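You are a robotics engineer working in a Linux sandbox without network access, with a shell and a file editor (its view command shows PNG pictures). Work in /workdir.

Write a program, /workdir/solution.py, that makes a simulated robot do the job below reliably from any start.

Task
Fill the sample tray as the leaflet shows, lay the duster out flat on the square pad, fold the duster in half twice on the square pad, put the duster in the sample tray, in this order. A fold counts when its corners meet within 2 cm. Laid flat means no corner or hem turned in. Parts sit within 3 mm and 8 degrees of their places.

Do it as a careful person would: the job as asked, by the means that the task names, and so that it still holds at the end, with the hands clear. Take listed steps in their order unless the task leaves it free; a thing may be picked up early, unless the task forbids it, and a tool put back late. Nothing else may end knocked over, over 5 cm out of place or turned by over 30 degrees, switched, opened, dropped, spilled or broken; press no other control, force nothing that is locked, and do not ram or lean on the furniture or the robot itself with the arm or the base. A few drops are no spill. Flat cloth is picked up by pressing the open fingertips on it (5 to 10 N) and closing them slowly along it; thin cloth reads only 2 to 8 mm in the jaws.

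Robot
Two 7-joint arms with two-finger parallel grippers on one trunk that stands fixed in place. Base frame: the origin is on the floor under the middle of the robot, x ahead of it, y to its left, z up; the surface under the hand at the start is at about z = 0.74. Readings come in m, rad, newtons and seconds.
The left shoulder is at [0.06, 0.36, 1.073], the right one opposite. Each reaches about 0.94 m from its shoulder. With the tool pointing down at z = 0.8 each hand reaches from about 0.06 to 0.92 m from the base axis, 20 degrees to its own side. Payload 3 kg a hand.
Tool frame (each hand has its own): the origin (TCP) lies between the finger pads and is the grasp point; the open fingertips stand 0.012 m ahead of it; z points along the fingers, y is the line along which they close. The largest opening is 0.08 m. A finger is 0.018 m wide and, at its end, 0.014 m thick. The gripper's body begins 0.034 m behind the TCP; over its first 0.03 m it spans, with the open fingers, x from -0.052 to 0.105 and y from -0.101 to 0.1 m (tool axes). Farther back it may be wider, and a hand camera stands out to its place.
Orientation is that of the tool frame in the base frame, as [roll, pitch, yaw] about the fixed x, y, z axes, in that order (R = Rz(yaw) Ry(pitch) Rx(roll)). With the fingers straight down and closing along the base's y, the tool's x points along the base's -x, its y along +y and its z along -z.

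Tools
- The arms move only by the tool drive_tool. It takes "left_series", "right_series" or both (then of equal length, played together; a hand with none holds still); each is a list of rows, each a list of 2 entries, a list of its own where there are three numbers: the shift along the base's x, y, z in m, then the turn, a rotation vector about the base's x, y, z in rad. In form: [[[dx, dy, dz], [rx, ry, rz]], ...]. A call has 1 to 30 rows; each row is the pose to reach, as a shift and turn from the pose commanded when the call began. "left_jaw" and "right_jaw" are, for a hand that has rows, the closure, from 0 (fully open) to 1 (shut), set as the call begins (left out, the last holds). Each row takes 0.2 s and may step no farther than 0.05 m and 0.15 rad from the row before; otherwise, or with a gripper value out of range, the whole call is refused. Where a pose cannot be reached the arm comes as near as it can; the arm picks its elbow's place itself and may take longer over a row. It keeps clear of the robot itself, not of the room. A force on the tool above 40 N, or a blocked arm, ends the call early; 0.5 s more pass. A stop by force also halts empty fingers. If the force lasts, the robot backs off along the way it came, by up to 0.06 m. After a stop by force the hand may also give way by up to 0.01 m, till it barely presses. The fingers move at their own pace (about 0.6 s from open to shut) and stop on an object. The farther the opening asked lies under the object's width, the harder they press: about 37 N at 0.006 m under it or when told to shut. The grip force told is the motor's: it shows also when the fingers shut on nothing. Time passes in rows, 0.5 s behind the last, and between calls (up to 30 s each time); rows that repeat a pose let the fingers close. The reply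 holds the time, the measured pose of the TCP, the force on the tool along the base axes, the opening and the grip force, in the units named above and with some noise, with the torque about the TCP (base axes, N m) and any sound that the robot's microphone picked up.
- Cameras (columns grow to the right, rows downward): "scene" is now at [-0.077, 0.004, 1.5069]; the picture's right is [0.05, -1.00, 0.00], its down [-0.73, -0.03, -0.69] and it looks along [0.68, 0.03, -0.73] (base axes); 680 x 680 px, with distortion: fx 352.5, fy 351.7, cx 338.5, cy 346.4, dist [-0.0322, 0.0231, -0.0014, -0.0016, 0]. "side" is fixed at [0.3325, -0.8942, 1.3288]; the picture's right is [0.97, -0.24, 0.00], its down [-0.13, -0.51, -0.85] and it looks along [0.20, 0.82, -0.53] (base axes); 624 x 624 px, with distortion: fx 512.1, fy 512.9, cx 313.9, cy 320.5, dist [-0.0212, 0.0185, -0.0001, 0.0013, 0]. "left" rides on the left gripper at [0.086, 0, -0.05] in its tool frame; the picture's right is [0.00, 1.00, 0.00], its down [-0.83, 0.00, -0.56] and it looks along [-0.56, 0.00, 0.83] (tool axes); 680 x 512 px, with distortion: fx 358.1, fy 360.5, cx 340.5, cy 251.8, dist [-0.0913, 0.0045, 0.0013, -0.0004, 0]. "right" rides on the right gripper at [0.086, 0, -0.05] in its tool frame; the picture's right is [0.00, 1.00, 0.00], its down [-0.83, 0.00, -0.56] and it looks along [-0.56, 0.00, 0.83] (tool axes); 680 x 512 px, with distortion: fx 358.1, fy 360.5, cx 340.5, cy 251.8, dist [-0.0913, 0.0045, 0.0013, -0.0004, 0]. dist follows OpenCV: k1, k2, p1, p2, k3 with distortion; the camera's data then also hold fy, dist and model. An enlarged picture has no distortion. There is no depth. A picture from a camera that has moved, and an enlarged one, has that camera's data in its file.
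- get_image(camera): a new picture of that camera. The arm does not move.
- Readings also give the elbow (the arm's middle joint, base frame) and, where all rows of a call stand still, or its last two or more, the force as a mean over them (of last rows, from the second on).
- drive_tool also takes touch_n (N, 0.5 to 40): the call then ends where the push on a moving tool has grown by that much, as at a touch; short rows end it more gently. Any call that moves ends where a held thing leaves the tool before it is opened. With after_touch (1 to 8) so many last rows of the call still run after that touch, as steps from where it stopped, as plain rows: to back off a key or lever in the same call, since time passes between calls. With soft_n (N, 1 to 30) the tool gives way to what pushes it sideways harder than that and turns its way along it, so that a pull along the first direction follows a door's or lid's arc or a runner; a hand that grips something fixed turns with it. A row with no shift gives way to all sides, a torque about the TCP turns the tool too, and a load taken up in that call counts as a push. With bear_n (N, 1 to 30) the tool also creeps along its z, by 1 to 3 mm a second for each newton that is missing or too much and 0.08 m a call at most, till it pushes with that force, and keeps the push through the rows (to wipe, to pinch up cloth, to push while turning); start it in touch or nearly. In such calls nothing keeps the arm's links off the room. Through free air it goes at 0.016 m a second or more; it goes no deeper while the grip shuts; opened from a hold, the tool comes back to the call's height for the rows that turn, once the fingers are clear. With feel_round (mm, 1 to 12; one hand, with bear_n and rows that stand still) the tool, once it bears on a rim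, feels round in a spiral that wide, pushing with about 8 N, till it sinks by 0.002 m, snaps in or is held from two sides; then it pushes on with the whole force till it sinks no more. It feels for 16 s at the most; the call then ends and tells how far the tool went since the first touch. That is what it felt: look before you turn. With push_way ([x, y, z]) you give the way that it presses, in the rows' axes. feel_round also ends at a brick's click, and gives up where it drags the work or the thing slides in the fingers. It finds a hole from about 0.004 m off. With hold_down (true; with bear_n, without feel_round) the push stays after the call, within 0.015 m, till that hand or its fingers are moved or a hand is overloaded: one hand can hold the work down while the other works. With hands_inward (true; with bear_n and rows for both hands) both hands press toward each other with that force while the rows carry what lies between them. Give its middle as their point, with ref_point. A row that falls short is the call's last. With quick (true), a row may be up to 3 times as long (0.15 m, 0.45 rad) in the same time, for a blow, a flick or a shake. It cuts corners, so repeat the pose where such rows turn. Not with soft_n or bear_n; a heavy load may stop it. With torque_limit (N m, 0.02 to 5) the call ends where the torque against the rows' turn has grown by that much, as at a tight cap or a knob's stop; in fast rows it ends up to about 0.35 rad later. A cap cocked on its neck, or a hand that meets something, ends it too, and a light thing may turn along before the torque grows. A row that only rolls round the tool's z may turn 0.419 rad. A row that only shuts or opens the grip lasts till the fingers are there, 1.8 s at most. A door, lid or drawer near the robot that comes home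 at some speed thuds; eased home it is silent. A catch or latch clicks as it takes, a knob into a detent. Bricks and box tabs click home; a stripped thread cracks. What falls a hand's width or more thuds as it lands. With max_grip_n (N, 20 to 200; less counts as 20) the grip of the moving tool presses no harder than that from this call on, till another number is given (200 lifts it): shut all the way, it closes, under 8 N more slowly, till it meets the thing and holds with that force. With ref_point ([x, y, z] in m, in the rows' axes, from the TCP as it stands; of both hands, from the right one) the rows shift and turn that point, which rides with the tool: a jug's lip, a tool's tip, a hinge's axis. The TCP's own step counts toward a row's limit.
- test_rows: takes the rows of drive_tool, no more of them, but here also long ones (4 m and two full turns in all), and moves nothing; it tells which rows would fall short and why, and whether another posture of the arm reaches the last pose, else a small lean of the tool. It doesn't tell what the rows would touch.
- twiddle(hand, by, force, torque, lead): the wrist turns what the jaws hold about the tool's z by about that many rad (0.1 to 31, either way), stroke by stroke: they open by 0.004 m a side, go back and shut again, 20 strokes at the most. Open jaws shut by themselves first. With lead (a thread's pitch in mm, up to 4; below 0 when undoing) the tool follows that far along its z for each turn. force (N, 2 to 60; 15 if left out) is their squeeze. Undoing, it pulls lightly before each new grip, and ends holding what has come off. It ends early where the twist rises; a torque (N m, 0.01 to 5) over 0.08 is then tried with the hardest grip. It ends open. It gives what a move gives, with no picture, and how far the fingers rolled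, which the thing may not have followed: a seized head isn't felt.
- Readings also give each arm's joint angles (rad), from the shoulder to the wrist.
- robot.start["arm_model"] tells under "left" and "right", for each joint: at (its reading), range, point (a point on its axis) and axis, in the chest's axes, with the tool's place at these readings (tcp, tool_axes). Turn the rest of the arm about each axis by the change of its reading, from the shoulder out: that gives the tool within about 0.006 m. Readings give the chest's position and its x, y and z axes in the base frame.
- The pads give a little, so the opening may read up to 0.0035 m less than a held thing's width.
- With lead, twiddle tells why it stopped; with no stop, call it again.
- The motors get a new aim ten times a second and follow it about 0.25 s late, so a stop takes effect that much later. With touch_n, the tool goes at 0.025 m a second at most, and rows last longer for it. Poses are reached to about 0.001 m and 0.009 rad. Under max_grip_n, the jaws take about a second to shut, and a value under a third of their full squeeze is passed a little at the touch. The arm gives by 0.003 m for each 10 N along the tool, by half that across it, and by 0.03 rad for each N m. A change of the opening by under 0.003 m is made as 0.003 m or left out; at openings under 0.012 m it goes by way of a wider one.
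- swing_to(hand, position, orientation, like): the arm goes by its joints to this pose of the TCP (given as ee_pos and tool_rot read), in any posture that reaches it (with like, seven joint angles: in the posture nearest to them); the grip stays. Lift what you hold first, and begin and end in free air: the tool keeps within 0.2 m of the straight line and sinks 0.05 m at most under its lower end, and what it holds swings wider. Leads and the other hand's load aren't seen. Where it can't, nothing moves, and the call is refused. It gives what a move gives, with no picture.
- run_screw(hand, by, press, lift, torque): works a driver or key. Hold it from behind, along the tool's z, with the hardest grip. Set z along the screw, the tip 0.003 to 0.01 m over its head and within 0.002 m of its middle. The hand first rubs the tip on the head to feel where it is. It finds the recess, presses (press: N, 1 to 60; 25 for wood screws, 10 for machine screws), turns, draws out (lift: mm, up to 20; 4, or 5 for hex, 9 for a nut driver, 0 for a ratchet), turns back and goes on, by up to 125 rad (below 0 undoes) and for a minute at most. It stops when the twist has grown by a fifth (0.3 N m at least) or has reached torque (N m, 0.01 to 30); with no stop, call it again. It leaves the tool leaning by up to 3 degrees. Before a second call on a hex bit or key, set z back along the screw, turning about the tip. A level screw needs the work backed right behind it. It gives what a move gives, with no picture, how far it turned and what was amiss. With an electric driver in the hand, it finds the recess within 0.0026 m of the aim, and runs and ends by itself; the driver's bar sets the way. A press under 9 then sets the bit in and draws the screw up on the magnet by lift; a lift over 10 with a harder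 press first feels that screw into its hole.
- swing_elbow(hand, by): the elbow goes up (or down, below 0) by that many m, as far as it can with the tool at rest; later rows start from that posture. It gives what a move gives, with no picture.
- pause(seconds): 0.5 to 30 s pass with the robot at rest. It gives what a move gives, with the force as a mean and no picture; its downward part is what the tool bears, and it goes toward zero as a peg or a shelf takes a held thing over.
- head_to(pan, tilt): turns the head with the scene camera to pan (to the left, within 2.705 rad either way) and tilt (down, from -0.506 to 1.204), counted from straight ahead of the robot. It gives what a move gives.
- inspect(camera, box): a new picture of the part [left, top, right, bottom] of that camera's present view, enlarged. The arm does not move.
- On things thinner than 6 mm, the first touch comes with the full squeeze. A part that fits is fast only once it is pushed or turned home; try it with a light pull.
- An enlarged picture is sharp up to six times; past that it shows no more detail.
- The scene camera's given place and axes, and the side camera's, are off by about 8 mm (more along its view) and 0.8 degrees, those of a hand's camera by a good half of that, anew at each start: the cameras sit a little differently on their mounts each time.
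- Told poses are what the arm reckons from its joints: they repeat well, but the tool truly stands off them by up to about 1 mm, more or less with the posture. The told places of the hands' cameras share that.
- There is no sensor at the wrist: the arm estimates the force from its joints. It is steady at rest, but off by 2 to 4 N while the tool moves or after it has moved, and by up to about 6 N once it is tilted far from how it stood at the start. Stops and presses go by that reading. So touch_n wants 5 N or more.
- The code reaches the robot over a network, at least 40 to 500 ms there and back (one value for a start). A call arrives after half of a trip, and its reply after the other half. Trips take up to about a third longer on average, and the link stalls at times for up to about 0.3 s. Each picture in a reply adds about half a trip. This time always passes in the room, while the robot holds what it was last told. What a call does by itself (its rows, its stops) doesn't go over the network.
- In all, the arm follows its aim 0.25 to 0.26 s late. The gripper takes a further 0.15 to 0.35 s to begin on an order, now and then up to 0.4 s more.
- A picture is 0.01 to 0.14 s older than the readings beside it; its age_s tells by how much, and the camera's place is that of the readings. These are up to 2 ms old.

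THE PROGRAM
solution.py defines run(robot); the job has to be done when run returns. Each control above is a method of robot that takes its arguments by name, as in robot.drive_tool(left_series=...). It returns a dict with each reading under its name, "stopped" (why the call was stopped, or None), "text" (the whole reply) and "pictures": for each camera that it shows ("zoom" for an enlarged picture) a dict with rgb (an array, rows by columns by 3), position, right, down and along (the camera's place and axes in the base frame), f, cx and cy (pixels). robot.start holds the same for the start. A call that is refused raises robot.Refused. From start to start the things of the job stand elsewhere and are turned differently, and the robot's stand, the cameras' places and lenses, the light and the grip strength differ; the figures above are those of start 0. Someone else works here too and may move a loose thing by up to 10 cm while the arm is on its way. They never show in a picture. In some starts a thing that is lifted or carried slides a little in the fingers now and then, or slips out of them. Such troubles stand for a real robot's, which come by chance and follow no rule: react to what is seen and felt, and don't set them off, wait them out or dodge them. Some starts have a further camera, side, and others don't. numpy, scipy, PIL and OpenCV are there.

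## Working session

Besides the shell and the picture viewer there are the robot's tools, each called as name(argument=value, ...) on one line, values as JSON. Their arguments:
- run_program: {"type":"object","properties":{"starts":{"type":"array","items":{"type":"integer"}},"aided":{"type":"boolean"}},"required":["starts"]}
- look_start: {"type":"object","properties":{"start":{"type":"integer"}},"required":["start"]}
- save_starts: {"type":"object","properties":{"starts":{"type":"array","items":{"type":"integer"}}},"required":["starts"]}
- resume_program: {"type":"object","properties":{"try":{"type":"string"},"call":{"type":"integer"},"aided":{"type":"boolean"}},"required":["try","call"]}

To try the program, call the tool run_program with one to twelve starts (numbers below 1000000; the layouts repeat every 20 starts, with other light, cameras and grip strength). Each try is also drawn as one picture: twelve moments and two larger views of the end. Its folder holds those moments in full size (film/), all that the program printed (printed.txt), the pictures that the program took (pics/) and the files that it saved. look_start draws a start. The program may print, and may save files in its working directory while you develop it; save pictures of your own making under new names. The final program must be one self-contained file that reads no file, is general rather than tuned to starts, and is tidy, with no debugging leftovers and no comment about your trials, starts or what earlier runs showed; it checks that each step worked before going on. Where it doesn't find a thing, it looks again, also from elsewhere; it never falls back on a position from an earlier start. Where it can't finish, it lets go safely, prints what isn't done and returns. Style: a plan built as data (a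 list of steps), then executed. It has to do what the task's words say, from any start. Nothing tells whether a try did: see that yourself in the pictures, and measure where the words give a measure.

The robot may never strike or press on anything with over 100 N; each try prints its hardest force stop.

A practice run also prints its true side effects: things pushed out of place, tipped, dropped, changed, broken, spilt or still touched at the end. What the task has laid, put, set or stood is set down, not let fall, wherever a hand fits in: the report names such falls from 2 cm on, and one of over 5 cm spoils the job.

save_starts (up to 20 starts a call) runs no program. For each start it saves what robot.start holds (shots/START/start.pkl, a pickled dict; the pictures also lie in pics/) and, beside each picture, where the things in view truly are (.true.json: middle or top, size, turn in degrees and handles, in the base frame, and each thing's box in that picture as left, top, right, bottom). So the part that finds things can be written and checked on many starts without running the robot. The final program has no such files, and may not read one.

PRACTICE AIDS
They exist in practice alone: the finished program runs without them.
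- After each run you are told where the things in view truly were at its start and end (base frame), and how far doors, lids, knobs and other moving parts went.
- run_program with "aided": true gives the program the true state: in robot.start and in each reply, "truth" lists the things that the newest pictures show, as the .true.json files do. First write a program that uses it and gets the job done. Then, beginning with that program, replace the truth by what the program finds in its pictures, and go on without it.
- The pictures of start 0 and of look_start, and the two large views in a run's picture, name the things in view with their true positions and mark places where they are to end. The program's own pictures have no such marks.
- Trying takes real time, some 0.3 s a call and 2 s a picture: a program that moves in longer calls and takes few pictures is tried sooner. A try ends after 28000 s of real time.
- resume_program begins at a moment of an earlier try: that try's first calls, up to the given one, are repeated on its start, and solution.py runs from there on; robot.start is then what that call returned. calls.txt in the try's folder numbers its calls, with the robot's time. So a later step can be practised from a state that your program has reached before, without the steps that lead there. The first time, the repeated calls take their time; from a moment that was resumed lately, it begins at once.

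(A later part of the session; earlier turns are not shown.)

```bash
cd /workdir/dev; cat pv.py; cat off.py; grep -n "ZOOM\|NOTE gap" -A0 ../runs/073_start213/log.txt; grep "TRUE" ../runs/073_start213/log.txt | tail -9 | cut -c1-220; ls ../runs/073_start216/p24*.pkl
```

```text
# pv.py stages globs: corner close-ups (raw + detections)
from zs import *
def looks(*pats):
    for d in dirs(*pats):
        L=open(d+'/log.txt').read().split('\n'); st=0
        for l in L:
            if l.startswith('STEP'): st=2 if 'second' in l else 1 if 'first' in l else 3
            if l.startswith('  ZOOM'):
                n=int(l.split()[1]); p=pic(d,n); v=View(p,camerr(d)[p['cam']]); tip,out=[vec(x.strip()) for x in re.findall(r'\[([^\]]*)\]',l)]
                t=next((t for t in p['truth'] or [] if t['name']=='duster'),None); c=np.array(t['own_corners']) if t else np.zeros((0,3))
                yield dict(name=d.split('start')[-1]+':%d'%n,stage=st,view=v,tip=tip,out=out,c=c[np.linalg.norm(c[:,:2]-tip,axis=1)<0.09],z={1:.747,2:.752,3:.755}[st])
sp=lambda c:1000*max([distance(a[:2],b[:2]) for a in c for b in c],default=0)
if __name__=='__main__':
    ims=[]
    for o in looks(*sys.argv[3:]):
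        if str(o['stage']) not in sys.argv[1]: continue
        v=o['view']; im=np.ascontiguousarray(v.rgb[...,::-1]); c=stacked_corners(v,o['tip'],o['out'],o['z']); px=int(sys.argv[2])
        for q,col in [(q,(255,0,0)) for q in o['c']]+[(at_height(q,o['z']),(0,255,0)) for q in c[1:]]+[(at_height(c[0],o['z']),(0,255,255))]:
            cv2.circle(im,tuple(int(x) for x in v.project(q)),4,col,1)
        m=v.project(at_height(o['tip']-o['out']*.012,o['z'])).astype(int); r=170; m=np.clip(m,r,v.size-r)
        im=cv2.resize(im[m[1]-r:m[1]+r,m[0]-r:m[0]+r],(px,px),interpolation=cv2.INTER_AREA); cv2.putText(im,'%s %.0f/%.0f'%(o['name'],sp(c),sp(o['c'])),(3,14),0,.5,(0,0,0),2); ims.append(im)
    cols=1560//px; ims+=[ims[0]*0]*(-len(ims)%cols); cv2.imwrite('../view/a.png',np.vstack([np.hstack(ims[i:i+cols]) for i in range(0,len(ims),cols)]))
import sys,re,glob,pickle,os; sys.path.insert(0,'/tmp')
from S import *
np.set_printoptions(precision=2,suppress=True,linewidth=200)
P={p.name:p for p in PARTS}
def vec(s): return np.array([float(x) for x in re.split(r'[ ,]+',s.strip())])
def pic(d,n):
    p=pickle.load(open(f'{d}/p{n:03d}.pkl','rb')); p['rgb']=cv2.imdecode(p['rgb'],1); return p
def true(p,part):
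    return next((t for t in p['truth'] if t['name']==part.name.replace('copper','brown').replace(' ',' sample ')),None)
def num(l): return int(re.search(r'\[(\d+)\]',l).group(1))
def setup(d):
    L=open(d+'/log.txt').read().split('\n'); f='/tmp/cal_'+os.path.basename(d)
    if not os.path.exists(f):
        ps=[pic(d,num(l)) for l in L if "get_image {'camera': 'right'}" in l][:4]
        t=next(t for t in ps[0]['truth'] if t['name']=='sample tray' and 'centre' in t); fr=np.array([*t['centre'][:2],0.])
        pickle.dump(calibrate([(p,m) for p in ps for m in [see_rings(View(p),fr)] if len(m)>=4],fr,RING_Z),open(f,'wb'))
    return (L,*pickle.load(open(f,'rb')))
def dirs(*pats): return [d for p in pats for d in sorted(glob.glob('/workdir/runs/'+p))]
675:  ZOOM 528 left [0.7173 0.1072] [ 0.7098 -0.7044]
--
678:  ZOOM 530 left [0.7193 0.36  ] [0.7044 0.7098]
679:  NOTE gap [16, 4] 0
--
726:  ZOOM 562 left [0.7223 0.3589] [0.7542 0.6566]
727:  NOTE gap [10] 0
--
769:  ZOOM 591 left [ 0.7116 -0.0472] [0.5111 0.8596]
770:  NOTE gap [16] 0
  TRUE opened open 0.25 top 0.799 z [48, 5, 13, 48] d [48, 11, 46, 19, 42, 49] h30 [[0.721, 0.335, 0.788], [0.711, 0.353, 0.745], [0.717, 0.358, 0.753], [0.702, 0.332, 0.788]]
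  TRUE swept open 0.25 top 0.768 z [22, 5, 13, 16] d [19, 11, 16, 18, 10, 13] h16 [[0.72, 0.354, 0.762], [0.711, 0.353, 0.745], [0.717, 0.358, 0.753], [0.704, 0.35, 0.756]]
  TRUE  open 0.25 top 0.768 z [15, 5, 11, 11] d [16, 13, 17, 18, 5, 9] h18 [[0.722, 0.355, 0.755], [0.71, 0.353, 0.745], [0.72, 0.358, 0.751], [0.705, 0.349, 0.751]]
  TRUE  open 0.25 top 0.768 z [15, 5, 11, 11] d [16, 13, 17, 18, 5, 9] h18 [[0.722, 0.355, 0.755], [0.71, 0.353, 0.745], [0.72, 0.358, 0.751], [0.705, 0.349, 0.751]]
  TRUE pinched open 0.22 top 0.773 z [15, 5, 11, 11] d [16, 13, 20, 20, 5, 10] h20 [[0.723, 0.353, 0.755], [0.711, 0.35, 0.745], [0.722, 0.355, 0.751], [0.705, 0.345, 0.751]]
  TRUE carried open 0.23 top 0.776 z [20, 9, 15, 16] d [12, 13, 23, 17, 8, 14] h23 [[0.708, -0.054, 0.76], [0.703, -0.056, 0.749], [0.712, -0.049, 0.755], [0.697, -0.067, 0.756]]
  TRUE  open 0.25 top 0.77 z [20, 8, 14, 16] d [14, 13, 22, 17, 8, 14] h22 [[0.71, -0.054, 0.76], [0.704, -0.057, 0.748], [0.713, -0.05, 0.754], [0.699, -0.067, 0.756]]
  TRUE  open 0.25 top 0.77 z [15, 8, 14, 13] d [11, 13, 24, 20, 5, 14] h24 [[0.711, -0.053, 0.755], [0.704, -0.057, 0.748], [0.713, -0.049, 0.754], [0.699, -0.069, 0.753]]
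  TRUE  open 0.25 top 0.77 z [15, 8, 14, 13] d [11, 13, 24, 20, 5, 14] h24 [[0.711, -0.053, 0.755], [0.704, -0.057, 0.748], [0.713, -0.049, 0.754], [0.699, -0.069, 0.753]]
../runs/073_start216/p241.pkl
../runs/073_start216/p243.pkl
../runs/073_start216/p245.pkl
../runs/073_start216/p247.pkl
../runs/073_start216/p249.pkl
```

```bash
cd /workdir; ls; cmp solution.py dev/final_1425.py && echo same; wc -l solution.py src/*.py; ls tries 2>/dev/null | tail -30
```

```text
dev
pics
runs
shots
solution.py
src
start0
view
same
  2075 solution.py
   292 src/a_base.py
    95 src/b_see.py
   183 src/c_things.py
   123 src/d_survey.py
   433 src/e_parts.py
   220 src/f_shape.py
   422 src/g_cloth.py
   272 src/h_fold.py
    57 src/i_plan.py
  4172 total
```

```bash
cd /workdir; cat src/e_parts.py; cat src/i_plan.py
```

```text
# ---------------------------------------------------------------- seeing the parts

# The black reflector's rim is as grey as the table, so its edge shows this much farther in.
BLACK_RIM = 0.0015

# A lens's stem and head, as circles (radius, height over the head's middle); fallen, it rests on the edges of both.
LENS_SOLIDS = (((0.0085, -0.0133), (0.0085, -0.0045)), ((0.0131, -0.0043), (0.0131, 0.0043), (0.006, 0.0068)))
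LENS_HEAD_HEIGHT, LENS_FALLEN_TILT = 0.014, 1.12

# Where the right camera looks for parts: a spot in the tray's frame, from what height and slant, and on which floor.
SEARCH = (
    ((-0.09, -0.28), 0.30, 0.2, TABLE_Z), ((0.12, -0.29), 0.30, 0.3, TABLE_Z), ((0.24, -0.12), 0.33, 0.4, TABLE_Z),
    ((0.28, -0.36), 0.33, 0.5, TABLE_Z), ((-0.1, -0.45), 0.35, 0.2, TABLE_Z), ((0.0, -0.22), 0.25, 0.4, TABLE_Z),
    ((0.2, -0.18), 0.25, 0.4, TABLE_Z), ((-0.1, 0.0), 0.35, 0.2, TABLE_Z), ((0.1, 0.2), 0.35, 0.3, TABLE_Z),
    ((-0.05, 0.0), 0.25, 0.2, TRAY_PLATE_Z), ((0.0, 0.0), 0.25, 0.2, TRAY_FLOOR_Z))


def colour_at(view, place, z, radii):
    """Colour samples on circles round a place."""
    spokes = heading(np.linspace(0, 2 * np.pi, 24, endpoint=False)).T
    return lab(view.sample(at_height(place + np.asarray(radii)[:, None, None] * spokes, z))).reshape(-1, 3)


def colour_name(samples, kind):
    """The colour of a part of this kind that the samples show, or None."""
    light, *tint = np.median(samples, 0)
    if np.hypot(*tint) > 20:
        off = {part.colour: abs(nearest_angle(np.degrees(bearing(tint)) - HUES[part.colour], 0, 360))
               for part in PARTS if part.kind == kind and part.colour in HUES}
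        return min(off, key=off.get) if min(off.values()) < 16 else None
    if kind == LENS or np.hypot(*tint) > 15:
        return None
    if light < 24:
        return "black"
    return "silver" if np.percentile(samples[:, 0], 92) - np.percentile(samples[:, 0], 20) > 0.28 * light else "white"


def see_parts(view, middle, half, floor=TABLE_Z, cell=0.001):
    """The upright parts in a view, each with its place and votes."""
    grid, found = Grid(middle, half, cell), []
    for kind in KINDS:
        z = floor + kind.rim
        points = grid.points(z)
        votes = circle_votes(edge_field(view.sample(points)) * view.shows(points), kind.radius / cell)
        for index in np.argwhere((votes > 0.55) & (votes == ndimage.maximum_filter(votes, 21))):
            place = grid.place(index)
            colour = colour_name(colour_at(view, place, z, kind.radius * 0.75 * np.sqrt(np.linspace(0, 1, 8))), kind)
            found += [(part, place, votes[tuple(index)])
                      for part in PARTS if (part.kind, part.colour) == (kind, colour)]
    return [(part, place, votes) for part, place, votes in found
            if not any(distance(place, there) < 0.02 and more > votes for _, there, more in found)]


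def find_rim(view, part, near, z, reach):
    """The middle of a part's rim by its far half, which stands out against what lies behind; and its votes."""
    radius = part.kind.radius - (BLACK_RIM if part.colour == "black" else 0.0)
    return find_circle(view, near, z, radius, reach, FAR_HALF)


def see_held(view, part, tcp):
    """How far the held part seems to stand aside of the tool, and how far it has slid down in the fingers."""
    z = tcp[2] + part.kind.rim - part.kind.grip
    place, _, slide = max(((*find_rim(view, part, tcp[:2], z - slide, 0.002), slide)
                           for slide in np.arange(-0.002, 0.0095, 0.001)), key=lambda fit: fit[1])
    sight = tcp[:2] - view.position[:2]
    beyond, aside = within((*tcp[:2], bearing(sight)), place)
    return normal(unit(sight)) * aside, slide - beyond * (view.position[2] - z + slide) / np.linalg.norm(sight)


def lens_template(view, head, lean, cell):
    """A map round a lens's head: above 0 just inside the lens's outline in a view, below 0 just outside."""
    grid, spokes = Grid(head, 0.024, cell), heading(np.linspace(0, 2 * np.pi, 24, endpoint=False)).T
    covered = np.zeros(grid.shape, np.float32)
    for solid in LENS_SOLIDS:
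        points = np.concatenate([at_height(spokes * radius, z) for radius, z in solid])
        points = head + Rotation.from_rotvec([*normal(lean), 0.0]).apply(points)
        cells = grid.index(view.on_plane(view.project(points), head[2]))
        cv2.fillConvexPoly(covered, cv2.convexHull(np.int32(cells[:, ::-1].round())), 1)
    template = covered - cv2.GaussianBlur(covered, (0, 0), 2)
    return template / np.abs(template).sum()


def see_lens(view, part, near):
    """The middle of a lens's head, near a point, and the way the lens leans, which is zero if it stands."""
    if find_circle(view, near[:2], near[2] - LENS_HEAD_HEIGHT + LENS.rim, LENS.radius, 0.012)[1] > 0.78:
        return near, np.zeros(2)
    grid = Grid(near, 0.04, 0.0004)
    patch = colour_patch(view, grid, near[2], HUES[part.colour])
    if not patch.any():
        raise Trouble("it is not where it was seen")
    colour = lab(cv2.GaussianBlur(view.sample(grid.points(near[2])), (0, 0), 0.8))
    colour -= np.median(colour[~patch], 0)
    tint = np.median(colour[patch], 0)[1:]
    tinted, gleaming = colour[..., 1:] @ tint / (tint @ tint), colour[..., 0] / 30
    seen = np.maximum(tinted, gleaming).clip(0, 1) * ndimage.binary_dilation(patch, iterations=6)
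    leans = [np.zeros(2), *heading(np.radians(np.arange(0, 360, 5))).T * LENS_FALLEN_TILT]
    votes = [cv2.filter2D(seen, -1, lens_template(view, near, lean, grid.cell)) for lean in leans]
    best = np.argmax([values.max() for values in votes])
    return at_height(grid.place(peak(votes[best])), near[2]), leans[best]


def sits(job, view, part):
    """Whether the view shows a part in its hole."""
    hole = placed(part.hole, job.tray)
    if part.kind == LENS:
        return colour_name(colour_at(view, hole, TRAY_PLATE_Z, (0.0, 0.002, 0.004)), LENS) == part.colour
    place, votes = find_circle(view, hole, TRAY_FLOOR_Z + part.kind.rim, part.kind.radius, 0.008)
    print('  SITS', part.name, (place - hole) * 1000, votes)
    return votes > 0.5 and distance(place, hole) < 0.003


def floor_at(job, place):
    """The height of what a part stands on at a place."""
    if box_gap(job.tray, TRAY_HALF, place) > 0:
        return TABLE_Z
    in_hole = min(distance(place, placed(part.hole, job.tray)) for part in PARTS) < 0.003
    return TRAY_FLOOR_Z if in_hole or box_gap(bay_frame(job), BAY_HALF, place) < 0 else TRAY_PLATE_Z


def see_loose_parts(job, view, middle, half, floor=TABLE_Z):
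    """The parts that stand loose on a floor of this height, each with its place and votes."""
    return [(part, place, votes) for part, place, votes in see_parts(view, middle, half, floor)
            if part not in job.seated and floor_at(job, place) == floor
            and leaflet_gap(job, at_height(place, TABLE_Z)) > 0]


def find_parts(job, wanted=PARTS):
    """Look over the table round the tray, and last over the tray itself, till the wanted parts are found."""
    best = {}
    for count, (spot, height, slant, floor) in enumerate(SEARCH):
        if count >= 3 and all(part in best or part in job.seated for part in wanted):
            break
        target = placed(spot, job.tray)
        if not travel(job, looking_pose(at_height(target, TABLE_Z), height, 0.0, slant), opening=MAX_OPENING):
            continue
        view = job.body.view("right")
        for part, place, votes in see_loose_parts(job, view, target, 0.3, floor):
            score = votes - distance(place, view.position[:2]) - (floor > TABLE_Z)
            if score > best.get(part, (-9,))[0] and clear_of_fingers(view, at_height(place, floor), 20):
                best[part] = score, place
    job.loose = {part: place for part, (_, place) in best.items()}


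# ---------------------------------------------------------------- room for the hand

LIFT = 0.043
Option = namedtuple("Option", "merit pose")


def box_gap(frame, half, points):
    """How far points lie outside a rectangle."""
    return (np.abs(within(frame, points)) - half).max(-1)


def bay_frame(job):
    return np.array([*placed(BAY_MIDDLE, job.tray), job.tray[2]])


def leaflet_gap(job, points):
    """How far points lie off the leaflet and its stand."""
    deep, side = np.moveaxis(within(job.leaflet, points), -1, 0)
    before = ((points[..., 2] - TABLE_Z) * LEAFLET_DEPTH - deep * LEAFLET_HEIGHT) / LEAFLET_LENGTH
    return np.maximum(before, np.abs(side) - LEAFLET_WIDTH / 2)


def hand_points(opening):
    """Points on the fingers and on the gripper's body, in the tool's frame."""
    fingers = [(x, side * (opening / 2 + share * thick), z)
               for z, thick in ((0.012, 0.014), (0.0, 0.014), (-0.008, 0.016), (-0.02, 0.021))
               for x in (-0.009, 0.0, 0.009) for side in (-1, 1) for share in (0, 1)]
    body = product(np.linspace(-0.052, 0.035, 5), np.linspace(-0.1, 0.1, 11), (-0.034, -0.07, -0.11))
    camera = product((0.06, 0.085, 0.105), (-0.022, 0.0, 0.022), (-0.034, -0.07))
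    return np.array([*fingers, *body, *camera])


def clearance(job, pose, opening, handled):
    """The least gap between the hand and the table, the tray, the leaflet and the parts it does not handle."""
    points = pose.position + pose.rotation.apply(hand_points(opening))
    z = points[:, 2]
    standing = [(place, part.kind, floor_at(job, place)) for part, place in job.loose.items() if part != handled]
    standing += [(placed(part.hole, job.tray), part.kind, TRAY_FLOOR_Z) for part in job.seated]
    gaps = [z - TABLE_Z, leaflet_gap(job, points) - 0.005,
            np.maximum(box_gap(job.tray, TRAY_HALF, points), z - TRAY_PLATE_Z + 0.004),
            np.maximum(np.abs(box_gap(bay_frame(job), BAY_HALF - 0.007, points)) - 0.012, z - TRAY_WALL_Z)]
    gaps += [np.maximum(np.linalg.norm(points[:, :2] - place, axis=1) - kind.radius, z - floor - kind.height)
             for place, kind, floor in standing]
    return float(np.min(gaps))


def holding_poses(job, part, place, opening, most=1.0):
    """For each tilt of the hand, the roomiest pose in reach that holds a part standing at place, with its merit."""
    best, floor, steps = {}, floor_at(job, place), round(most / 0.05)
    for tilt, turn in product(np.arange(-steps, steps + 1) * 0.05, np.radians(np.arange(-180, 181, 15))):
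        yaw = job.tray[2] + np.pi / 2 + turn
        pose = Pose(at_height(place, floor + part.kind.grip), yaw, heading(yaw) * tilt)
        if in_reach("right", pose) and in_reach("right", pose.shifted(UP * LIFT)):
            gap = clearance(job, pose, opening, part)
            merit = min(gap, 0.004) - 0.006 * abs(tilt) - 0.0008 * abs(turn)
            if gap > 0 and (tilt not in best or merit > best[tilt].merit):
                best[tilt] = Option(merit, pose)
    return best


def grip_opening(part):
    return 2 * part.kind.radius + 0.012


def release_opening(part):
    return 2 * part.kind.radius + 0.007


def seating_poses(job, part):
    return holding_poses(job, part, placed(part.hole, job.tray), release_opening(part), 0.4)


def gripping_pose(job, part, place):
    """The best pose to grip a loose part in, if possible with a tilt that also suits its hole; or None."""
    grips = holding_poses(job, part, place, grip_opening(part))
    seats = seating_poses(job, part)
    merits = {tilt: grip.merit + (seats[tilt].merit if tilt in seats else -1) for tilt, grip in grips.items()}
    return grips[max(merits, key=merits.get)].pose if grips else None


def with_tilt(options, tilt):
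    return next((option.pose for near, option in options.items() if abs(near - tilt) < 0.025), None)


def off_leaflet(job, pose):
    """The pose, drawn back from the leaflet far enough for the hand to turn."""
    deep, side = within(job.leaflet, pose.position)
    room = 0.17 - max(pose.position[2] - TABLE_Z, 0.06) * LEAFLET_DEPTH / LEAFLET_HEIGHT
    if deep < -room or abs(side) > LEAFLET_WIDTH / 2 + 0.17:
        return []
    return [pose.shifted(at_height(heading(job.leaflet[2]) * -(deep + room), 0.0))]


def travel(job, goal, **options):
    """Take the right hand to a pose above the things, round the leaflet."""
    start = job.body.pose("right")
    return job.body.move("right", *off_leaflet(job, start), *off_leaflet(job, goal), goal, **options)


# ---------------------------------------------------------------- filling the tray

HOLE_DEPTH = TRAY_PLATE_Z - TRAY_FLOOR_Z
PECKS = [np.zeros(2)] + [heading(turn * np.pi / 3 + start) * radius
                         for radius, start in ((0.0012, 0.0), (0.0023, np.pi / 6)) for turn in (0, 3, 1, 4, 2, 5)]


def tilt_of(pose):
    return float(pose.lean @ heading(pose.yaw))


def holds_part(job, part):
    return abs(job.body.opening("right") - 2 * part.kind.radius) < 0.004


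def place_of(job, part):
    if part not in job.loose:
        find_parts(job, [part])
    if part not in job.loose:
        raise Trouble("it is not in sight")
    return job.loose[part]


def aim_at_part(job, part):
    """Hover over a loose part; gives the pose to grip it in, as seen from there."""
    kind = part.kind
    for _ in range(5):
        pose = gripping_pose(job, part, place_of(job, part))
        if pose is None:
            raise Trouble("it is out of reach")
        above = kind.rim + LIFT + TABLE_Z - TRAY_PLATE_Z
        rise(job, ["right"], TABLE_Z + 0.08)
        if not travel(job, pose.shifted(UP * above), opening=MAX_OPENING):
            raise Trouble("the hand cannot get over it")
        view = job.body.view("right")
        floor = floor_at(job, job.loose.pop(part))
        for seen, place, _ in see_loose_parts(job, view, pose.position, 0.13, floor):
            if seen == part or floor == TABLE_Z and seen in job.loose and distance(place, job.loose[seen]) > 0.01:
                job.loose[seen] = place
        if part in job.loose and distance(job.loose[part], pose.position[:2]) < 0.008:
            place, _ = find_rim(view, part, job.loose[part], floor + kind.rim, 0.003)
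            pose = pose.at(at_height(place, pose.position[2]))
            if clearance(job, pose, grip_opening(part), part) > 0:
                return pose
    raise Trouble("it does not stay where it was seen")


def pick(job, part, pose):
    """Grip a loose part and lift it over the others; gives the hand's tilt."""
    body = job.body
    body.move("right", pose.shifted(UP * 0.045), pose.shifted(UP * 0.028), opening=grip_opening(part), step=0.012)
    del job.loose[part]
    job.handled.add(part)
    if not body.move("right", pose, touch_n=7):
        raise Trouble("something is in the fingers' way")
    body.stay(["right"], opening=0.0)
    if not holds_part(job, part):
        release(job, part)
        raise Trouble("the fingers missed it")
    job.held = part
    body.move("right", pose.shifted(UP * LIFT), step=0.02)
    if not holds_part(job, part):
        raise Trouble("it slipped from the fingers")
    return tilt_of(pose)


def release(job, part):
    """Open the fingers a little and draw them off the part."""
    job.body.stay(["right"], opening=release_opening(part))
    job.held = None
    job.body.move("right", job.body.pose("right").shifted(UP * LIFT), step=0.02)


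def set_down(job, part, tilt):
    """Stand the held part on the table, on the nearest free spot where an upright hand can take it again."""
    here = job.body.pose("right").position[:2]
    spots = Grid(placed((0.0, -0.27), job.tray), np.array([0.12, 0.09]), 0.02).points(0.0).reshape(-1, 3)[:, :2]
    for spot in sorted(spots, key=lambda spot: distance(spot, here)):
        if any(distance(spot, place) < 0.06 for place in job.loose.values()) or \
                not 0.36 < distance(spot, SHOULDER["right"][:2]) < 0.72:
            continue
        pose = with_tilt(holding_poses(job, part, spot, release_opening(part)), tilt)
        if pose and travel(job, pose.shifted(UP * LIFT)):
            job.body.move("right", pose.shifted(UP * -0.002), touch_n=5)
            release(job, part)
            job.loose[part] = spot
            return
    raise Trouble("there is no room to set it down")


def turning_grip(job, part, head, lean):
    """The best pose to grip a fallen lens across its rim, and the hand's tilt at which the lens will stand."""
    options = []
    for side, standing in product((1, -1), np.arange(-8, 17) * 0.05):
        yaw, tilt = nearest_angle(bearing(lean * side), easy_yaw("right", head)), standing + side * 0.9
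        pose = Pose(head, yaw, heading(yaw) * tilt)
        pose = pose.shifted(pose.rotation.apply(UP * -0.007))
        gap = clearance(job, pose, grip_opening(part), part)
        if gap > 0 and in_reach("right", pose) and in_reach("right", pose.shifted(UP * LIFT)):
            options.append((min(gap, 0.004) - 0.003 * abs(tilt), pose, standing))
    if not options:
        raise Trouble("it lies on its side where the hand cannot turn it")
    return max(options, key=lambda option: option[0])[1:]


def stand_up(job, part):
    """Look straight down at a lens that may have fallen over, and if it has, turn it upright and set it down."""
    for _ in range(3):
        place = place_of(job, part)
        near = at_height(place, floor_at(job, place) + LENS_HEAD_HEIGHT)
        rise(job, ["right"], TABLE_Z + 0.08)
        travel(job, looking_pose(near, 0.24, 0.0, 0.1), opening=MAX_OPENING)
        head, lean = see_lens(job.body.close_up("right", near, 0.05), part, near)
        print('  NOTE fallen', head, lean)
        if not lean.any():
            return
        pose, standing = turning_grip(job, part, head, lean)
        if not travel(job, pose.shifted(UP * (LIFT + 0.01))):
            raise Trouble("the hand cannot get over it")
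        pick(job, part, pose)
        set_down(job, part, standing)
    raise Trouble("it does not stand upright")


def aim_at_hole(job, part, tilt):
    """Carry the part over its hole; gives the pose in which it will be seated, as seen from there."""
    pose = with_tilt(seating_poses(job, part), tilt)
    if pose is None or not travel(job, pose.level(TABLE_Z + part.kind.grip + LIFT)):
        raise Trouble("the hand cannot get over its hole")
    view = job.body.view("right")
    if not holds_part(job, part):
        raise Trouble("it slipped from the fingers")
    ring, votes = find_circle(view, pose.position[:2], RING_Z, part.kind.ring, 0.006)
    aside, slide = see_held(view, part, job.body.pose("right").position)
    print('  RING', part.name, (ring - pose.position[:2]) * 1000, round(votes, 2), 'aside', aside * 1000, 'slide', round(slide * 1000, 1))
    if votes < 0.5:
        raise Trouble("its ring is not in sight")
    return pose.at(at_height(ring - aside, pose.position[2] + max(slide, 0.0)))


def insert(job, part, pose):
    """Lower the part into its hole; if it lands on the hole's edge, lift it and try again a little to the side."""
    body = job.body
    body.move("right", pose.shifted(UP * 0.025), step=0.012)
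    for shift in PECKS:
        aim = pose.shifted(at_height(placed(shift, (0, 0, pose.yaw)), 0.0))
        body.move("right", aim.shifted(UP * (HOLE_DEPTH + 0.004)), step=0.012, settle=1)
        body.move("right", aim.shifted(UP * -0.003), touch_n=6, step=0.003)
        reached = body.pose("right")
        print('  DEPTH', part.name, (reached.position - pose.position) * 1000)
        if not holds_part(job, part):
            break
        if reached.position[2] < pose.position[2] + HOLE_DEPTH / 2:
            return
        body.move("right", reached.shifted(UP * 0.004))
    raise Trouble("it does not go into its hole")


def seat_part(job, part):
    """Take a part to its hole, by way of a nearer spot if the grip that reaches it does not suit the hole."""
    if part in job.seated:
        return
    if part.kind == LENS and part in job.handled:
        stand_up(job, part)
    tilt = pick(job, part, aim_at_part(job, part))
    if with_tilt(seating_poses(job, part), tilt) is None:
        set_down(job, part, tilt)
        tilt = pick(job, part, aim_at_part(job, part))
    insert(job, part, aim_at_hole(job, part, tilt))
    release(job, part)
    job.seated.add(part)
    if not sits(job, job.body.view("right"), part):
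        check_parts(job)


def check_parts(job):
    """See that every part that was put in its hole sits there."""
    view = follow_tray(job)
    astray = {part for part in job.seated if not sits(job, view, part)}
    job.seated -= astray
    if astray:
        raise Trouble("not in its hole: " + ", ".join(sorted(part.name for part in astray)))


def free_hand(job):
    """After a mishap with a part: set down what is still held and take a new look at the tray."""
    rise(job, ["right"], TABLE_Z + REFLECTOR.grip + LIFT)
    if job.held and job.body.opening("right") > 0.015:
        set_down(job, job.held, tilt_of(job.body.pose("right")))
    job.held = None
    follow_tray(job)
# ---------------------------------------------------------------- the plan

# recover: what frees the hands after a mishap; back_to: the action to take up again then, if not the step's own.
Step = namedtuple("Step", "name action recover back_to tries", defaults=(None, None, 3))

PLAN = [
    Step("find the tray, the pad and the leaflet", find_furniture),
    Step("measure the tray", measure_tray, back_to=find_furniture),
    Step("measure the leaflet", measure_leaflet, back_to=find_furniture),
    Step("find the parts", find_parts),
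    *[Step(f"seat the {part.name}", partial(seat_part, part=part), free_hand, find_parts, 4) for part in PARTS],
    Step("check the filled tray", check_parts, back_to=find_parts),
    Step("measure the pad", measure_pad, find_furniture),
    Step("lay the duster flat on the pad", lay_flat, lay_aside),
    Step("fold the duster in half", fold_once, lay_aside, lay_flat, 5),
    Step("check the first fold", check_first_fold, unfold, lay_flat, 8),
    Step("fold the duster in half again", fold_twice, lay_aside, check_first_fold, 5),
    Step("check the second fold", check_second_fold, None, lay_flat, 5),
    Step("put the duster in the tray", stow, lay_aside, check_second_fold, 5),
    Step("settle the duster in the tray", settle, lay_aside, lay_flat, 4),
]


def worked(name, action, job):
    """Carry out an action; tells whether it worked, which it has not if a picture made no sense."""
    try:
        action(job)
    except (Trouble, ValueError, IndexError, cv2.error) as trouble:
        print(f"Could not {name}: {trouble}.")
        return False
    return True


def execute(plan, job):
    """Work through a plan, going back after a mishap; gives the steps that remain undone."""
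    failures, index = Counter(), 0
    while index < len(plan):
        step = plan[index]
        print('STEP', step.name, job.body.robot.n)
        print(f"At {job.body.readings['clock']:.0f} s: {step.name}.")
        if worked(step.name, step.action, job):
            index += 1
            continue
        failures[step.name] += 1
        if step.recover:
            worked("recover from that", step.recover, job)
        if failures[step.name] == step.tries:
            break
        index = [other.action for other in plan].index(step.back_to or step.action)
    return plan[index:]


def run(robot):
    job = Job(robot)
    undone = execute(PLAN, job)
    worked("clear the hands", lambda job: park(job, *HANDS), job)
    print("Not done: " + "; ".join(step.name for step in undone) + "." if undone else "The job is done.")
```

```bash
cd /workdir; ls runs | tail -22; d=runs/073_start216; ls $d; ls $d/pics | sed -n 1,200p | tr '\n' ' '; grep -n -i -E "red lens|NOTE|Could not" $d/printed.txt | head -30; sed -n 228,275p $d/calls.txt | cut -c1-200
```

```text
071_start169
071_start173
072_start200
072_start201
072_start202
072_start203
072_start204
072_start205
072_start206
072_start207
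072_start208
072_start209
072_start210
072_start211
073_start212
073_start213
073_start214
073_start215
073_start216
073_start217
073_start218
073_start219
calls.txt
film
film.png
joints.txt
log.txt
p003.pkl
p005.pkl
p007.pkl
p009.pkl
p011.pkl
p013.pkl
p015.pkl
p017.pkl
p019.pkl
p021.pkl
p027.pkl
p066.pkl
p069.pkl
p075.pkl
p081.pkl
p084.pkl
p090.pkl
p096.pkl
p099.pkl
p105.pkl
p111.pkl
p114.pkl
p120.pkl
p141.pkl
p144.pkl
p150.pkl
p156.pkl
p159.pkl
p165.pkl
p171.pkl
p174.pkl
p180.pkl
p186.pkl
p189.pkl
p195.pkl
p207.pkl
p210.pkl
p216.pkl
p228.pkl
p231.pkl
p239.pkl
p241.pkl
p243.pkl
p245.pkl
p247.pkl
p249.pkl
p257.pkl
p259.pkl
p261.pkl
p263.pkl
p265.pkl
p267.pkl
p275.pkl
p277.pkl
p279.pkl
p281.pkl
p283.pkl
p285.pkl
p293.pkl
pics
printed.txt
solution.py
000_left.json 000_left.png 000_right.json 000_right.png 000_scene.json 000_scene.png 000_side.json 000_side.png 003_scene.json 003_scene.png 006_right.json 006_right.png 008_right.json 008_right.png 011_right.json 011_right.png 013_right.json 013_right.png 016_right.json 016_right.png 018_right.json 018_right.png 021_right.json 021_right.png 023_right.json 023_right.png 026_right.json 026_right.png 033_right.json 033_right.png 080_right.json 080_right.png 084_right.json 084_right.png 091_right.json 091_right.png 098_right.json 098_right.png 102_right.json 102_right.png 109_right.json 109_right.png 116_right.json 116_right.png 120_right.json 120_right.png 127_right.json 127_right.png 134_right.json 134_right.png 137_right.json 137_right.png 145_right.json 145_right.png 168_right.json 168_right.png 172_right.json 172_right.png 178_right.json 178_right.png 185_right.json 185_right.png 188_right.json 188_right.png 195_right.json 195_right.png 202_right.json 202_right.png 205_right.json 205_right.png 211_right.json 211_right.png 218_right.json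 218_right.png 221_right.json 221_right.png 228_right.json 228_right.png 241_right.json 241_right.png 244_right.json 244_right.png 251_right.json 251_right.png 264_right.json 264_right.png 267_right.json 267_right.png 276_right.json 276_right.png 278_right.json 278_right.png 280_right.json 280_right.png 282_right.json 282_right.png 284_zoom.json 284_zoom.png 287_right.json 287_right.png 295_right.json 295_right.png 297_right.json 297_right.png 299_right.json 299_right.png 302_right.json 302_right.png 304_zoom.json 304_zoom.png 306_right.json 306_right.png 315_right.json 315_right.png 317_right.json 317_right.png 319_right.json 319_right.png 321_right.json 321_right.png 323_zoom.json 323_zoom.png 325_right.json 325_right.png 334_right.json 334_right.png 228 307.2 s get_image
229 308.6 s drive_tool
230 312.3 s drive_tool
231 312.4 s get_image
232 315.1 s drive_tool
233 317.1 s drive_tool
234 318.5 s drive_tool
235 319.8 s drive_tool
236 321.8 s drive_tool
237 322.9 s drive_tool
238 326.4 s drive_tool
239 326.6 s get_image
240 329.0 s drive_tool
241 329.2 s get_image
242 331.2 s drive_tool
243 331.4 s get_image
244 333.4 s drive_tool
245 333.6 s get_image
246 336.0 s drive_tool
247 336.2 s inspect
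248 340.2 s drive_tool
249 340.4 s get_image
250 342.3 s drive_tool
251 344.1 s drive_tool
252 345.4 s drive_tool
253 347.1 s drive_tool
254 348.5 s drive_tool
255 349.5 s drive_tool
256 353.0 s drive_tool
257 353.2 s get_image
258 355.7 s drive_tool
259 355.9 s get_image
260 358.0 s drive_tool
261 358.2 s get_image
262 360.2 s drive_tool
263 360.4 s get_image
264 362.7 s drive_tool
265 362.9 s inspect
266 366.9 s drive_tool
267 367.1 s get_image
268 369.1 s drive_tool
269 370.9 s drive_tool
270 372.2 s drive_tool
271 373.5 s drive_tool
272 374.8 s drive_tool
273 375.8 s drive_tool
274 379.3 s drive_tool
275 379.5 s get_image
```

```bash
cd /workdir; cat src/a_base.py; cat dev/devlib.py; cat dev/e22.py; cat dev/mk.sh
```

```text
"""Fill the sample tray, lay the duster flat, fold it twice and put it in the tray."""
from collections import Counter, namedtuple
from functools import partial
from itertools import product

import cv2
import numpy as np
from scipy import ndimage, optimize
from scipy.spatial.transform import Rotation

HANDS = ("left", "right")
SHOULDER = {"left": np.array([0.06, 0.36, 1.073]), "right": np.array([0.06, -0.36, 1.073])}
OUTWARD = {"left": 1, "right": -1}
MAX_OPENING = 0.08
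FINGERTIP = 0.012
CAMERA_MOUNT = np.array([0.086, 0.0, -0.05])
CAMERA_TILT = np.arctan2(0.563, 0.8265)
FINGERS_DOWN = Rotation.from_matrix(np.diag([-1.0, 1.0, -1.0]))
UP = np.array([0.0, 0.0, 1.0])
TABLE_Z = 0.74


class Trouble(Exception):
    """A step did not work out."""


# ---------------------------------------------------------------- geometry

def unit(v):
    v = np.asarray(v, float)
    return v / max(np.linalg.norm(v), 1e-12)


def heading(angle):
    return np.array([np.cos(angle), np.sin(angle)])


def bearing(v):
    return float(np.arctan2(v[1], v[0]))


def normal(v):
    return np.array([-v[1], v[0]])


def distance(a, b):
    return float(np.linalg.norm(np.asarray(a) - np.asarray(b)))


def nearest_angle(angle, to, period=2 * np.pi):
    return (angle - to + period / 2) % period - period / 2 + to


def at_height(xy, z):
    xy = np.asarray(xy, float)[..., :2]
    return np.concatenate([xy, np.broadcast_to(z, xy.shape[:-1])[..., None]], -1)


def placed(points, frame):
    """Points of a thing's own frame in the base frame; frame is (x, y, yaw)."""
    c, s = np.cos(frame[2]), np.sin(frame[2])
    return np.asarray(points, float) @ np.array([[c, s], [-s, c]]) + np.asarray(frame[:2])


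def within(frame, points):
    """Points of the base frame in a thing's own frame."""
    return placed(np.asarray(points)[..., :2] - frame[:2], (0, 0, -frame[2]))


class Pose(namedtuple("Pose", "position yaw lean")):
    """A tool pose: yaw 0 has the camera toward the robot, lean is the way the wrist is tipped (rad)."""

    def __new__(cls, position, yaw=0.0, lean=(0.0, 0.0)):
        return super().__new__(cls, np.array(position, float), float(yaw), np.array(lean, float))

    @property
    def rotation(self):
        tip = Rotation.from_rotvec([-self.lean[1], self.lean[0], 0.0])
        return tip * Rotation.from_euler("z", self.yaw) * FINGERS_DOWN

    def at(self, position):
        return Pose(position, self.yaw, self.lean)

    def shifted(self, shift):
        return self.at(self.position + shift)

    def level(self, z):
        return self.at(at_height(self.position, z))

    def toward(self, other, part):
        return Pose(*(a + (b - a) * part for a, b in zip(self, other)))


def easy_yaw(hand, position):
    """The yaw in the middle of the wrist's range at this place."""
    return bearing(np.asarray(position)[:2] - SHOULDER[hand][:2]) - OUTWARD[hand] * np.pi / 4


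def arm_span(hand, pose):
    """How far the wrist's middle stands from the shoulder."""
    tilt = np.linalg.norm(pose.lean)
    axis = np.array([*(pose.lean * np.sinc(tilt / np.pi)), np.cos(tilt)])
    flange = pose.position + 0.207 * axis - SHOULDER[hand]
    along = flange @ axis
    return float(np.hypot(np.linalg.norm(flange - along * axis) - 0.088, along))


def in_reach(hand, pose):
    return 0.215 < arm_span(hand, pose) < 0.704 and abs(pose.yaw - easy_yaw(hand, pose.position)) < 2.65


def eased(hand, pose, axis=None, most=0.8):
    """The pose, leaned as little as it takes to come within reach (only along axis, if given), or None."""
    way = unit(SHOULDER[hand][:2] - pose.position[:2]) if axis is None else axis
    leaned = (Pose(pose.position, pose.yaw, pose.lean + way * amount * sign)
              for amount in np.arange(0, most + 0.01, 0.02) for sign in (1, -1))
    return next((option for option in leaned if in_reach(hand, option)), None)


def in_steps(stations, step, turn):
    """Stations (each with a pose for every moving hand), with others put between them to keep the steps small."""
    rows = stations[:1]
    for goals in stations[1:]:
        legs = list(zip(rows[-1], goals))
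        count = max(1, *(int(np.ceil(max(distance(a.position, b.position) / step,
                                         np.hypot(a.yaw - b.yaw, distance(a.lean, b.lean)) / turn))) for a, b in legs))
        rows += [[a.toward(b, (i + 1) / count) for a, b in legs] for i in range(count)]
    return rows


def looking_pose(target, height, yaw=0.0, slant=0.0):
    """The pose from which a hand's camera looks at target, slant rad off the vertical."""
    pose = Pose(target, yaw, heading(yaw) * (CAMERA_TILT - slant))
    along = pose.rotation.apply([-np.sin(CAMERA_TILT), 0.0, np.cos(CAMERA_TILT)])
    return pose.shifted(-along * height - pose.rotation.apply(CAMERA_MOUNT))


# ---------------------------------------------------------------- pictures

class View:
    """A picture with its camera; error is the mount's shift and turn in the camera's own axes."""

    def __init__(self, picture, error=np.zeros(6)):
        self.picture = picture
        self.rgb = picture["rgb"]
        axes = np.column_stack([picture["right"], picture["down"], picture["along"]])
        self.position = np.asarray(picture["position"]) + axes @ error[:3]
        self.axes = axes @ Rotation.from_rotvec(error[3:]).as_matrix()
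        self.focus = np.array([picture["f"], picture.get("fy", picture["f"])])
        self.middle = np.array([picture["cx"], picture["cy"]])
        self.dist = np.asarray(picture.get("dist", np.zeros(5)), float)
        self.size = np.array(self.rgb.shape[1::-1])

    def _distort(self, q):
        k1, k2, p1, p2, k3 = self.dist
        x, y = q[..., 0], q[..., 1]
        r2 = np.minimum(x * x + y * y, 3.0)
        gain = 1 + r2 * (k1 + r2 * (k2 + r2 * k3))
        return np.stack([x * gain + 2 * p1 * x * y + p2 * (r2 + 2 * x * x),
                         y * gain + 2 * p2 * x * y + p1 * (r2 + 2 * y * y)], -1)

    def project(self, points):
        local = (np.asarray(points, float) - self.position) @ self.axes
        return self._distort(local[..., :2] / np.maximum(local[..., 2:], 1e-4)) * self.focus + self.middle

    def on_plane(self, pixels, z):
        seen = (np.asarray(pixels, float) - self.middle) / self.focus
        q = seen.copy()
        for _ in range(12):
            q += seen - self._distort(q)
        rays = at_height(q, 1.0) @ self.axes.T
        return self.position[:2] + rays[..., :2] * ((z - self.position[2]) / rays[..., 2:])

    def shows(self, points, margin=2):
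        pixels = self.project(points)
        return np.all((pixels >= margin) & (pixels <= self.size - 1 - margin), -1)

    def sample(self, points, image=None):
        """The picture's values at a grid (rows, columns, 3) of points."""
        pixels = self.project(points).clip(-9, 4000).astype(np.float32)
        image = self.rgb.astype(np.float32) if image is None else image
        return cv2.remap(image, pixels[..., 0], pixels[..., 1], cv2.INTER_LINEAR, borderMode=cv2.BORDER_REPLICATE)


class Grid:
    """A map of a level plane: rows run along x, columns along y."""

    def __init__(self, middle, half, cell):
        self.cell = cell
        self.origin = np.asarray(middle, float)[:2] - half
        self.shape = tuple(np.round(2 * np.broadcast_to(half, 2) / cell).astype(int) + 1)

    def points(self, z):
        return at_height(self.place(np.moveaxis(np.indices(self.shape), 0, -1)), z)

    def place(self, index):
        return self.origin + np.asarray(index) * self.cell

    def index(self, xy):
        return (np.asarray(xy)[..., :2] - self.origin) / self.cell


# ---------------------------------------------------------------- the robot

class Body:
    """The robot's controls in terms of poses, with its newest readings."""

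    def __init__(self, robot):
        self.robot = robot
        self.readings = dict(robot.start)
        self.pictures = dict(robot.start["pictures"])
        self.camera_error = {camera: np.zeros(6) for camera in HANDS + ("scene",)}

    def call(self, control, **arguments):
        try:
            reply = getattr(self.robot, control)(**arguments)
        except self.robot.Refused as refusal:
            raise Trouble(f"{control} was refused: {refusal}") from refusal
        self.readings.update(reply)
        return reply

    def pose(self, hand):
        position = self.readings[hand + "_ee_pos"]
        rotation = Rotation.from_euler("xyz", self.readings[hand + "_tool_rot"])
        wrist = -rotation.apply(UP)
        lean = unit(wrist[:2]) * np.arccos(np.clip(wrist[2], -1, 1))
        twist = Pose(position, 0.0, lean).rotation.inv() * rotation
        return Pose(position, nearest_angle(-twist.as_rotvec()[2], easy_yaw(hand, position)), lean)

    def opening(self, hand):
        return self.readings[hand + "_opening"]

    def joints(self, hand):
        return list(self.readings[hand + "_joint angles"])

    def drive(self, routes, step=0.045, opening=None, settle=0, **options):
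        """Take each hand through its list of poses, leaned where the reach asks for it; tells whether it got there."""
        hands = list(routes)
        start = [self.pose(hand) for hand in hands]
        rows = [[eased(hand, pose) or pose for hand, pose in zip(hands, row)]
                for row in in_steps([start, *zip(*routes.values())], step, 0.12)[1:]]
        rows = in_steps([start] + rows + rows[-1:] * settle, 0.049, 0.128)
        for first in range(0, len(rows) - 1, 30):
            part, arguments = rows[first + 1:first + 31], dict(options)
            for hand, origin, poses in zip(hands, rows[first], zip(*part)):
                arguments[hand + "_series"] = [[(pose.position - origin.position).tolist(),
                                                (pose.rotation * origin.rotation.inv()).as_rotvec().tolist()]
                                               for pose in poses]
                if opening is not None and first == 0:
                    arguments[hand + "_jaw"] = 1 - opening / MAX_OPENING
            stopped = self.call("drive_tool", **arguments)["stopped"]
            if stopped or any(distance(self.pose(hand).position, goal.position) > 0.012
                              for hand, goal in zip(hands, part[-1])):
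                return False
        return True

    def move(self, hand, *poses, **options):
        return self.drive({hand: poses}, **options)

    def stay(self, hands, rows=1, opening=None, shift=(0.0, 0.0, 0.0), **options):
        """Stand still, after a small shift at most, while the fingers move or the tool bears down."""
        for hand in hands:
            options[hand + "_series"] = [[[float(v) for v in shift], [0.0] * 3]] * rows
            if opening is not None:
                options[hand + "_jaw"] = 1 - opening / MAX_OPENING
        return self.call("drive_tool", **options)

    def view(self, camera):
        self.pictures[camera] = self.call("get_image", camera=camera)["pictures"][camera]
        return View(self.pictures[camera], self.camera_error[camera])

    def camera(self, camera):
        """The camera as it stands now, with its last picture."""
        picture = dict(self.pictures[camera])
        if camera in HANDS:
            pose = self.pose(camera)
            sine, cosine = np.sin(CAMERA_TILT), np.cos(CAMERA_TILT)
            right, down, along = pose.rotation.apply([[0, 1, 0], [-cosine, 0, -sine], [-sine, 0, cosine]])
            picture.update(position=pose.position + pose.rotation.apply(CAMERA_MOUNT),
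                           right=right, down=down, along=along)
        return View(picture, self.camera_error[camera])

    def close_up(self, camera, point, radius):
        """An enlarged picture of what lies within radius of point."""
        now = self.camera(camera)
        zoom = np.clip(now.size[1] * distance(point, now.position) / (2 * radius * now.focus[0]), 1.05, 5.9)
        half = now.size / zoom / 2
        middle = np.clip(now.project(point), half, now.size - half)
        box = [int(v) for v in np.concatenate([middle - half, middle + half])]
        return View(self.call("inspect", camera=camera, box=box)["pictures"]["zoom"], self.camera_error[camera])



# ======================= development only =======================
import os, pickle, time, traceback
_print = print
_log = []; _T0=time.time(); CAP=4200; SKIP=False
def print(*a):
    s = ' '.join(str(x) for x in a)
    with open('log.txt', 'a') as f: f.write(s + '\n')
np.set_printoptions(precision=4, suppress=True, linewidth=200)
_KNOWN = ('clock','left_','right_','chest','head pan','left joints','right joints','taken')
class Spy:
    def __init__(s, robot):
        s._r = robot; s.start = robot.start; s.Refused = robot.Refused; s.n = 0; s.truth = robot.start.get('truth'); s.last=dict(robot.start); s.npic=0
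    def __getattr__(s, name):
        f = getattr(s._r, name)
        def g(**k):
            if time.time()-_T0>CAP: raise SystemError('real time cap')
            try: r = f(**k)
            except s.Refused as e:
                print('   REFUSED', name, e); raise
            s.n += 1
            s.last.update({a:b for a,b in r.items() if a!='pictures'})
            if r.get('truth'): s.truth = r['truth']
            extra = [l.split('; the commanded')[0] for l in r['text'].split('\n') if not l.startswith(_KNOWN) and 'times; it has' not in l and 'stops so far' not in l]
            hs = [h for h in HANDS if h + '_series' in k]
            opts = {a: (round(b,3) if isinstance(b,float) else b) for a, b in k.items() if 'series' not in a}
            line = f"   [{s.n}] t={s.last['clock']} {name} {opts}"
            if name != 'test_rows':
                for h in hs: line += f" {h[0].upper()}x{len(k[h+'_series'])} {r[h+'_ee_pos']} F{r[h+'_wrist_force']} o={r[h+'_opening']}/{r[h+'_finger_force']}"
            for c, p in r.get('pictures', {}).items():
                pickle.dump(dict(p, rgb=cv2.imencode('.png', p['rgb'])[1], cam=k.get('camera'), truth=s.truth), open(f'p{s.n:03d}.pkl', 'wb'))
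            print(line, *extra)
            if hs or name.startswith('swing'): open('joints.txt','a').write(f"{s.n} "+' | '.join(f"{r[h+'_joint angles']} e{r[h+'_elbow']} p{r[h+'_ee_pos']} r{r[h+'_tool_rot']}" for h in HANDS)+'\n')
            return r
        return g
    def thing(s, name, key=None):
        for t in s.truth or []:
            if t['name'] == name and (key is None or key in t): return t
    def cloth(s, tag=''):
        t = s.thing('duster')
        if t:
            c = np.array(t['own_corners'])
            print('  TRUE', tag, 'open', t['lies_open'], 'top', t['top_z'], 'z', [int(round((q[2]-0.74)*1000)) for q in c], 'd', [int(round(1000*distance(c[i], c[j]))) for i, j in ((0,1),(1,2),(2,3),(3,0),(0,2),(1,3))], f'h{1000*max(distance(a[:2],b[:2]) for a in c for b in c):.0f}', t['own_corners'])
        return t
    def seen(s, shape):
        if shape: print(f'  SHAPE [{s.n}] t={s.last["clock"]:.0f} {shape.spread:.3f}', 'size', (shape.half*2000).round().astype(int), 'sides', (shape.sides*1000).round().astype(int), 'clean', [round(t.clean, 1) for t in shape.tips], f'n{shape.notch*1000:.0f}', shape.frame.round(3))
        s.cloth()
def dev(fn):
    def run(robot):
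        t0 = time.time()
        try: fn(Spy(robot))
        except Exception:
            print(traceback.format_exc()); _print('EXC', traceback.format_exc()[-300:])
        print('real', time.time() - t0)
    return run

def variant(options):
    for i in range(99):
        try: os.mkdir(f'/tmp/var/{i}'); break
        except FileExistsError: pass
    print('NOTE variant', i, options[i % len(options)], os.getcwd(), time.strftime('%T')); return options[i % len(options)]
old_pad=measure_pad
def pad2(job): old_pad(job); print('frames',job.tray,job.pad,job.leaflet,job.body.camera_error)
@dev
def practice(robot):
    global CAP; CAP=4200
    job=Job(robot)
    undone=execute([s._replace(action=pad2) if s.action is old_pad else s for s in PLAN],job); print('NOTE undone',[s.name for s in undone]); park(job,*HANDS)
def run(robot):
    practice(robot)
    raise RuntimeError('end of practice build')
#!/bin/bash
cat "$@" > /workdir/solution.py
```

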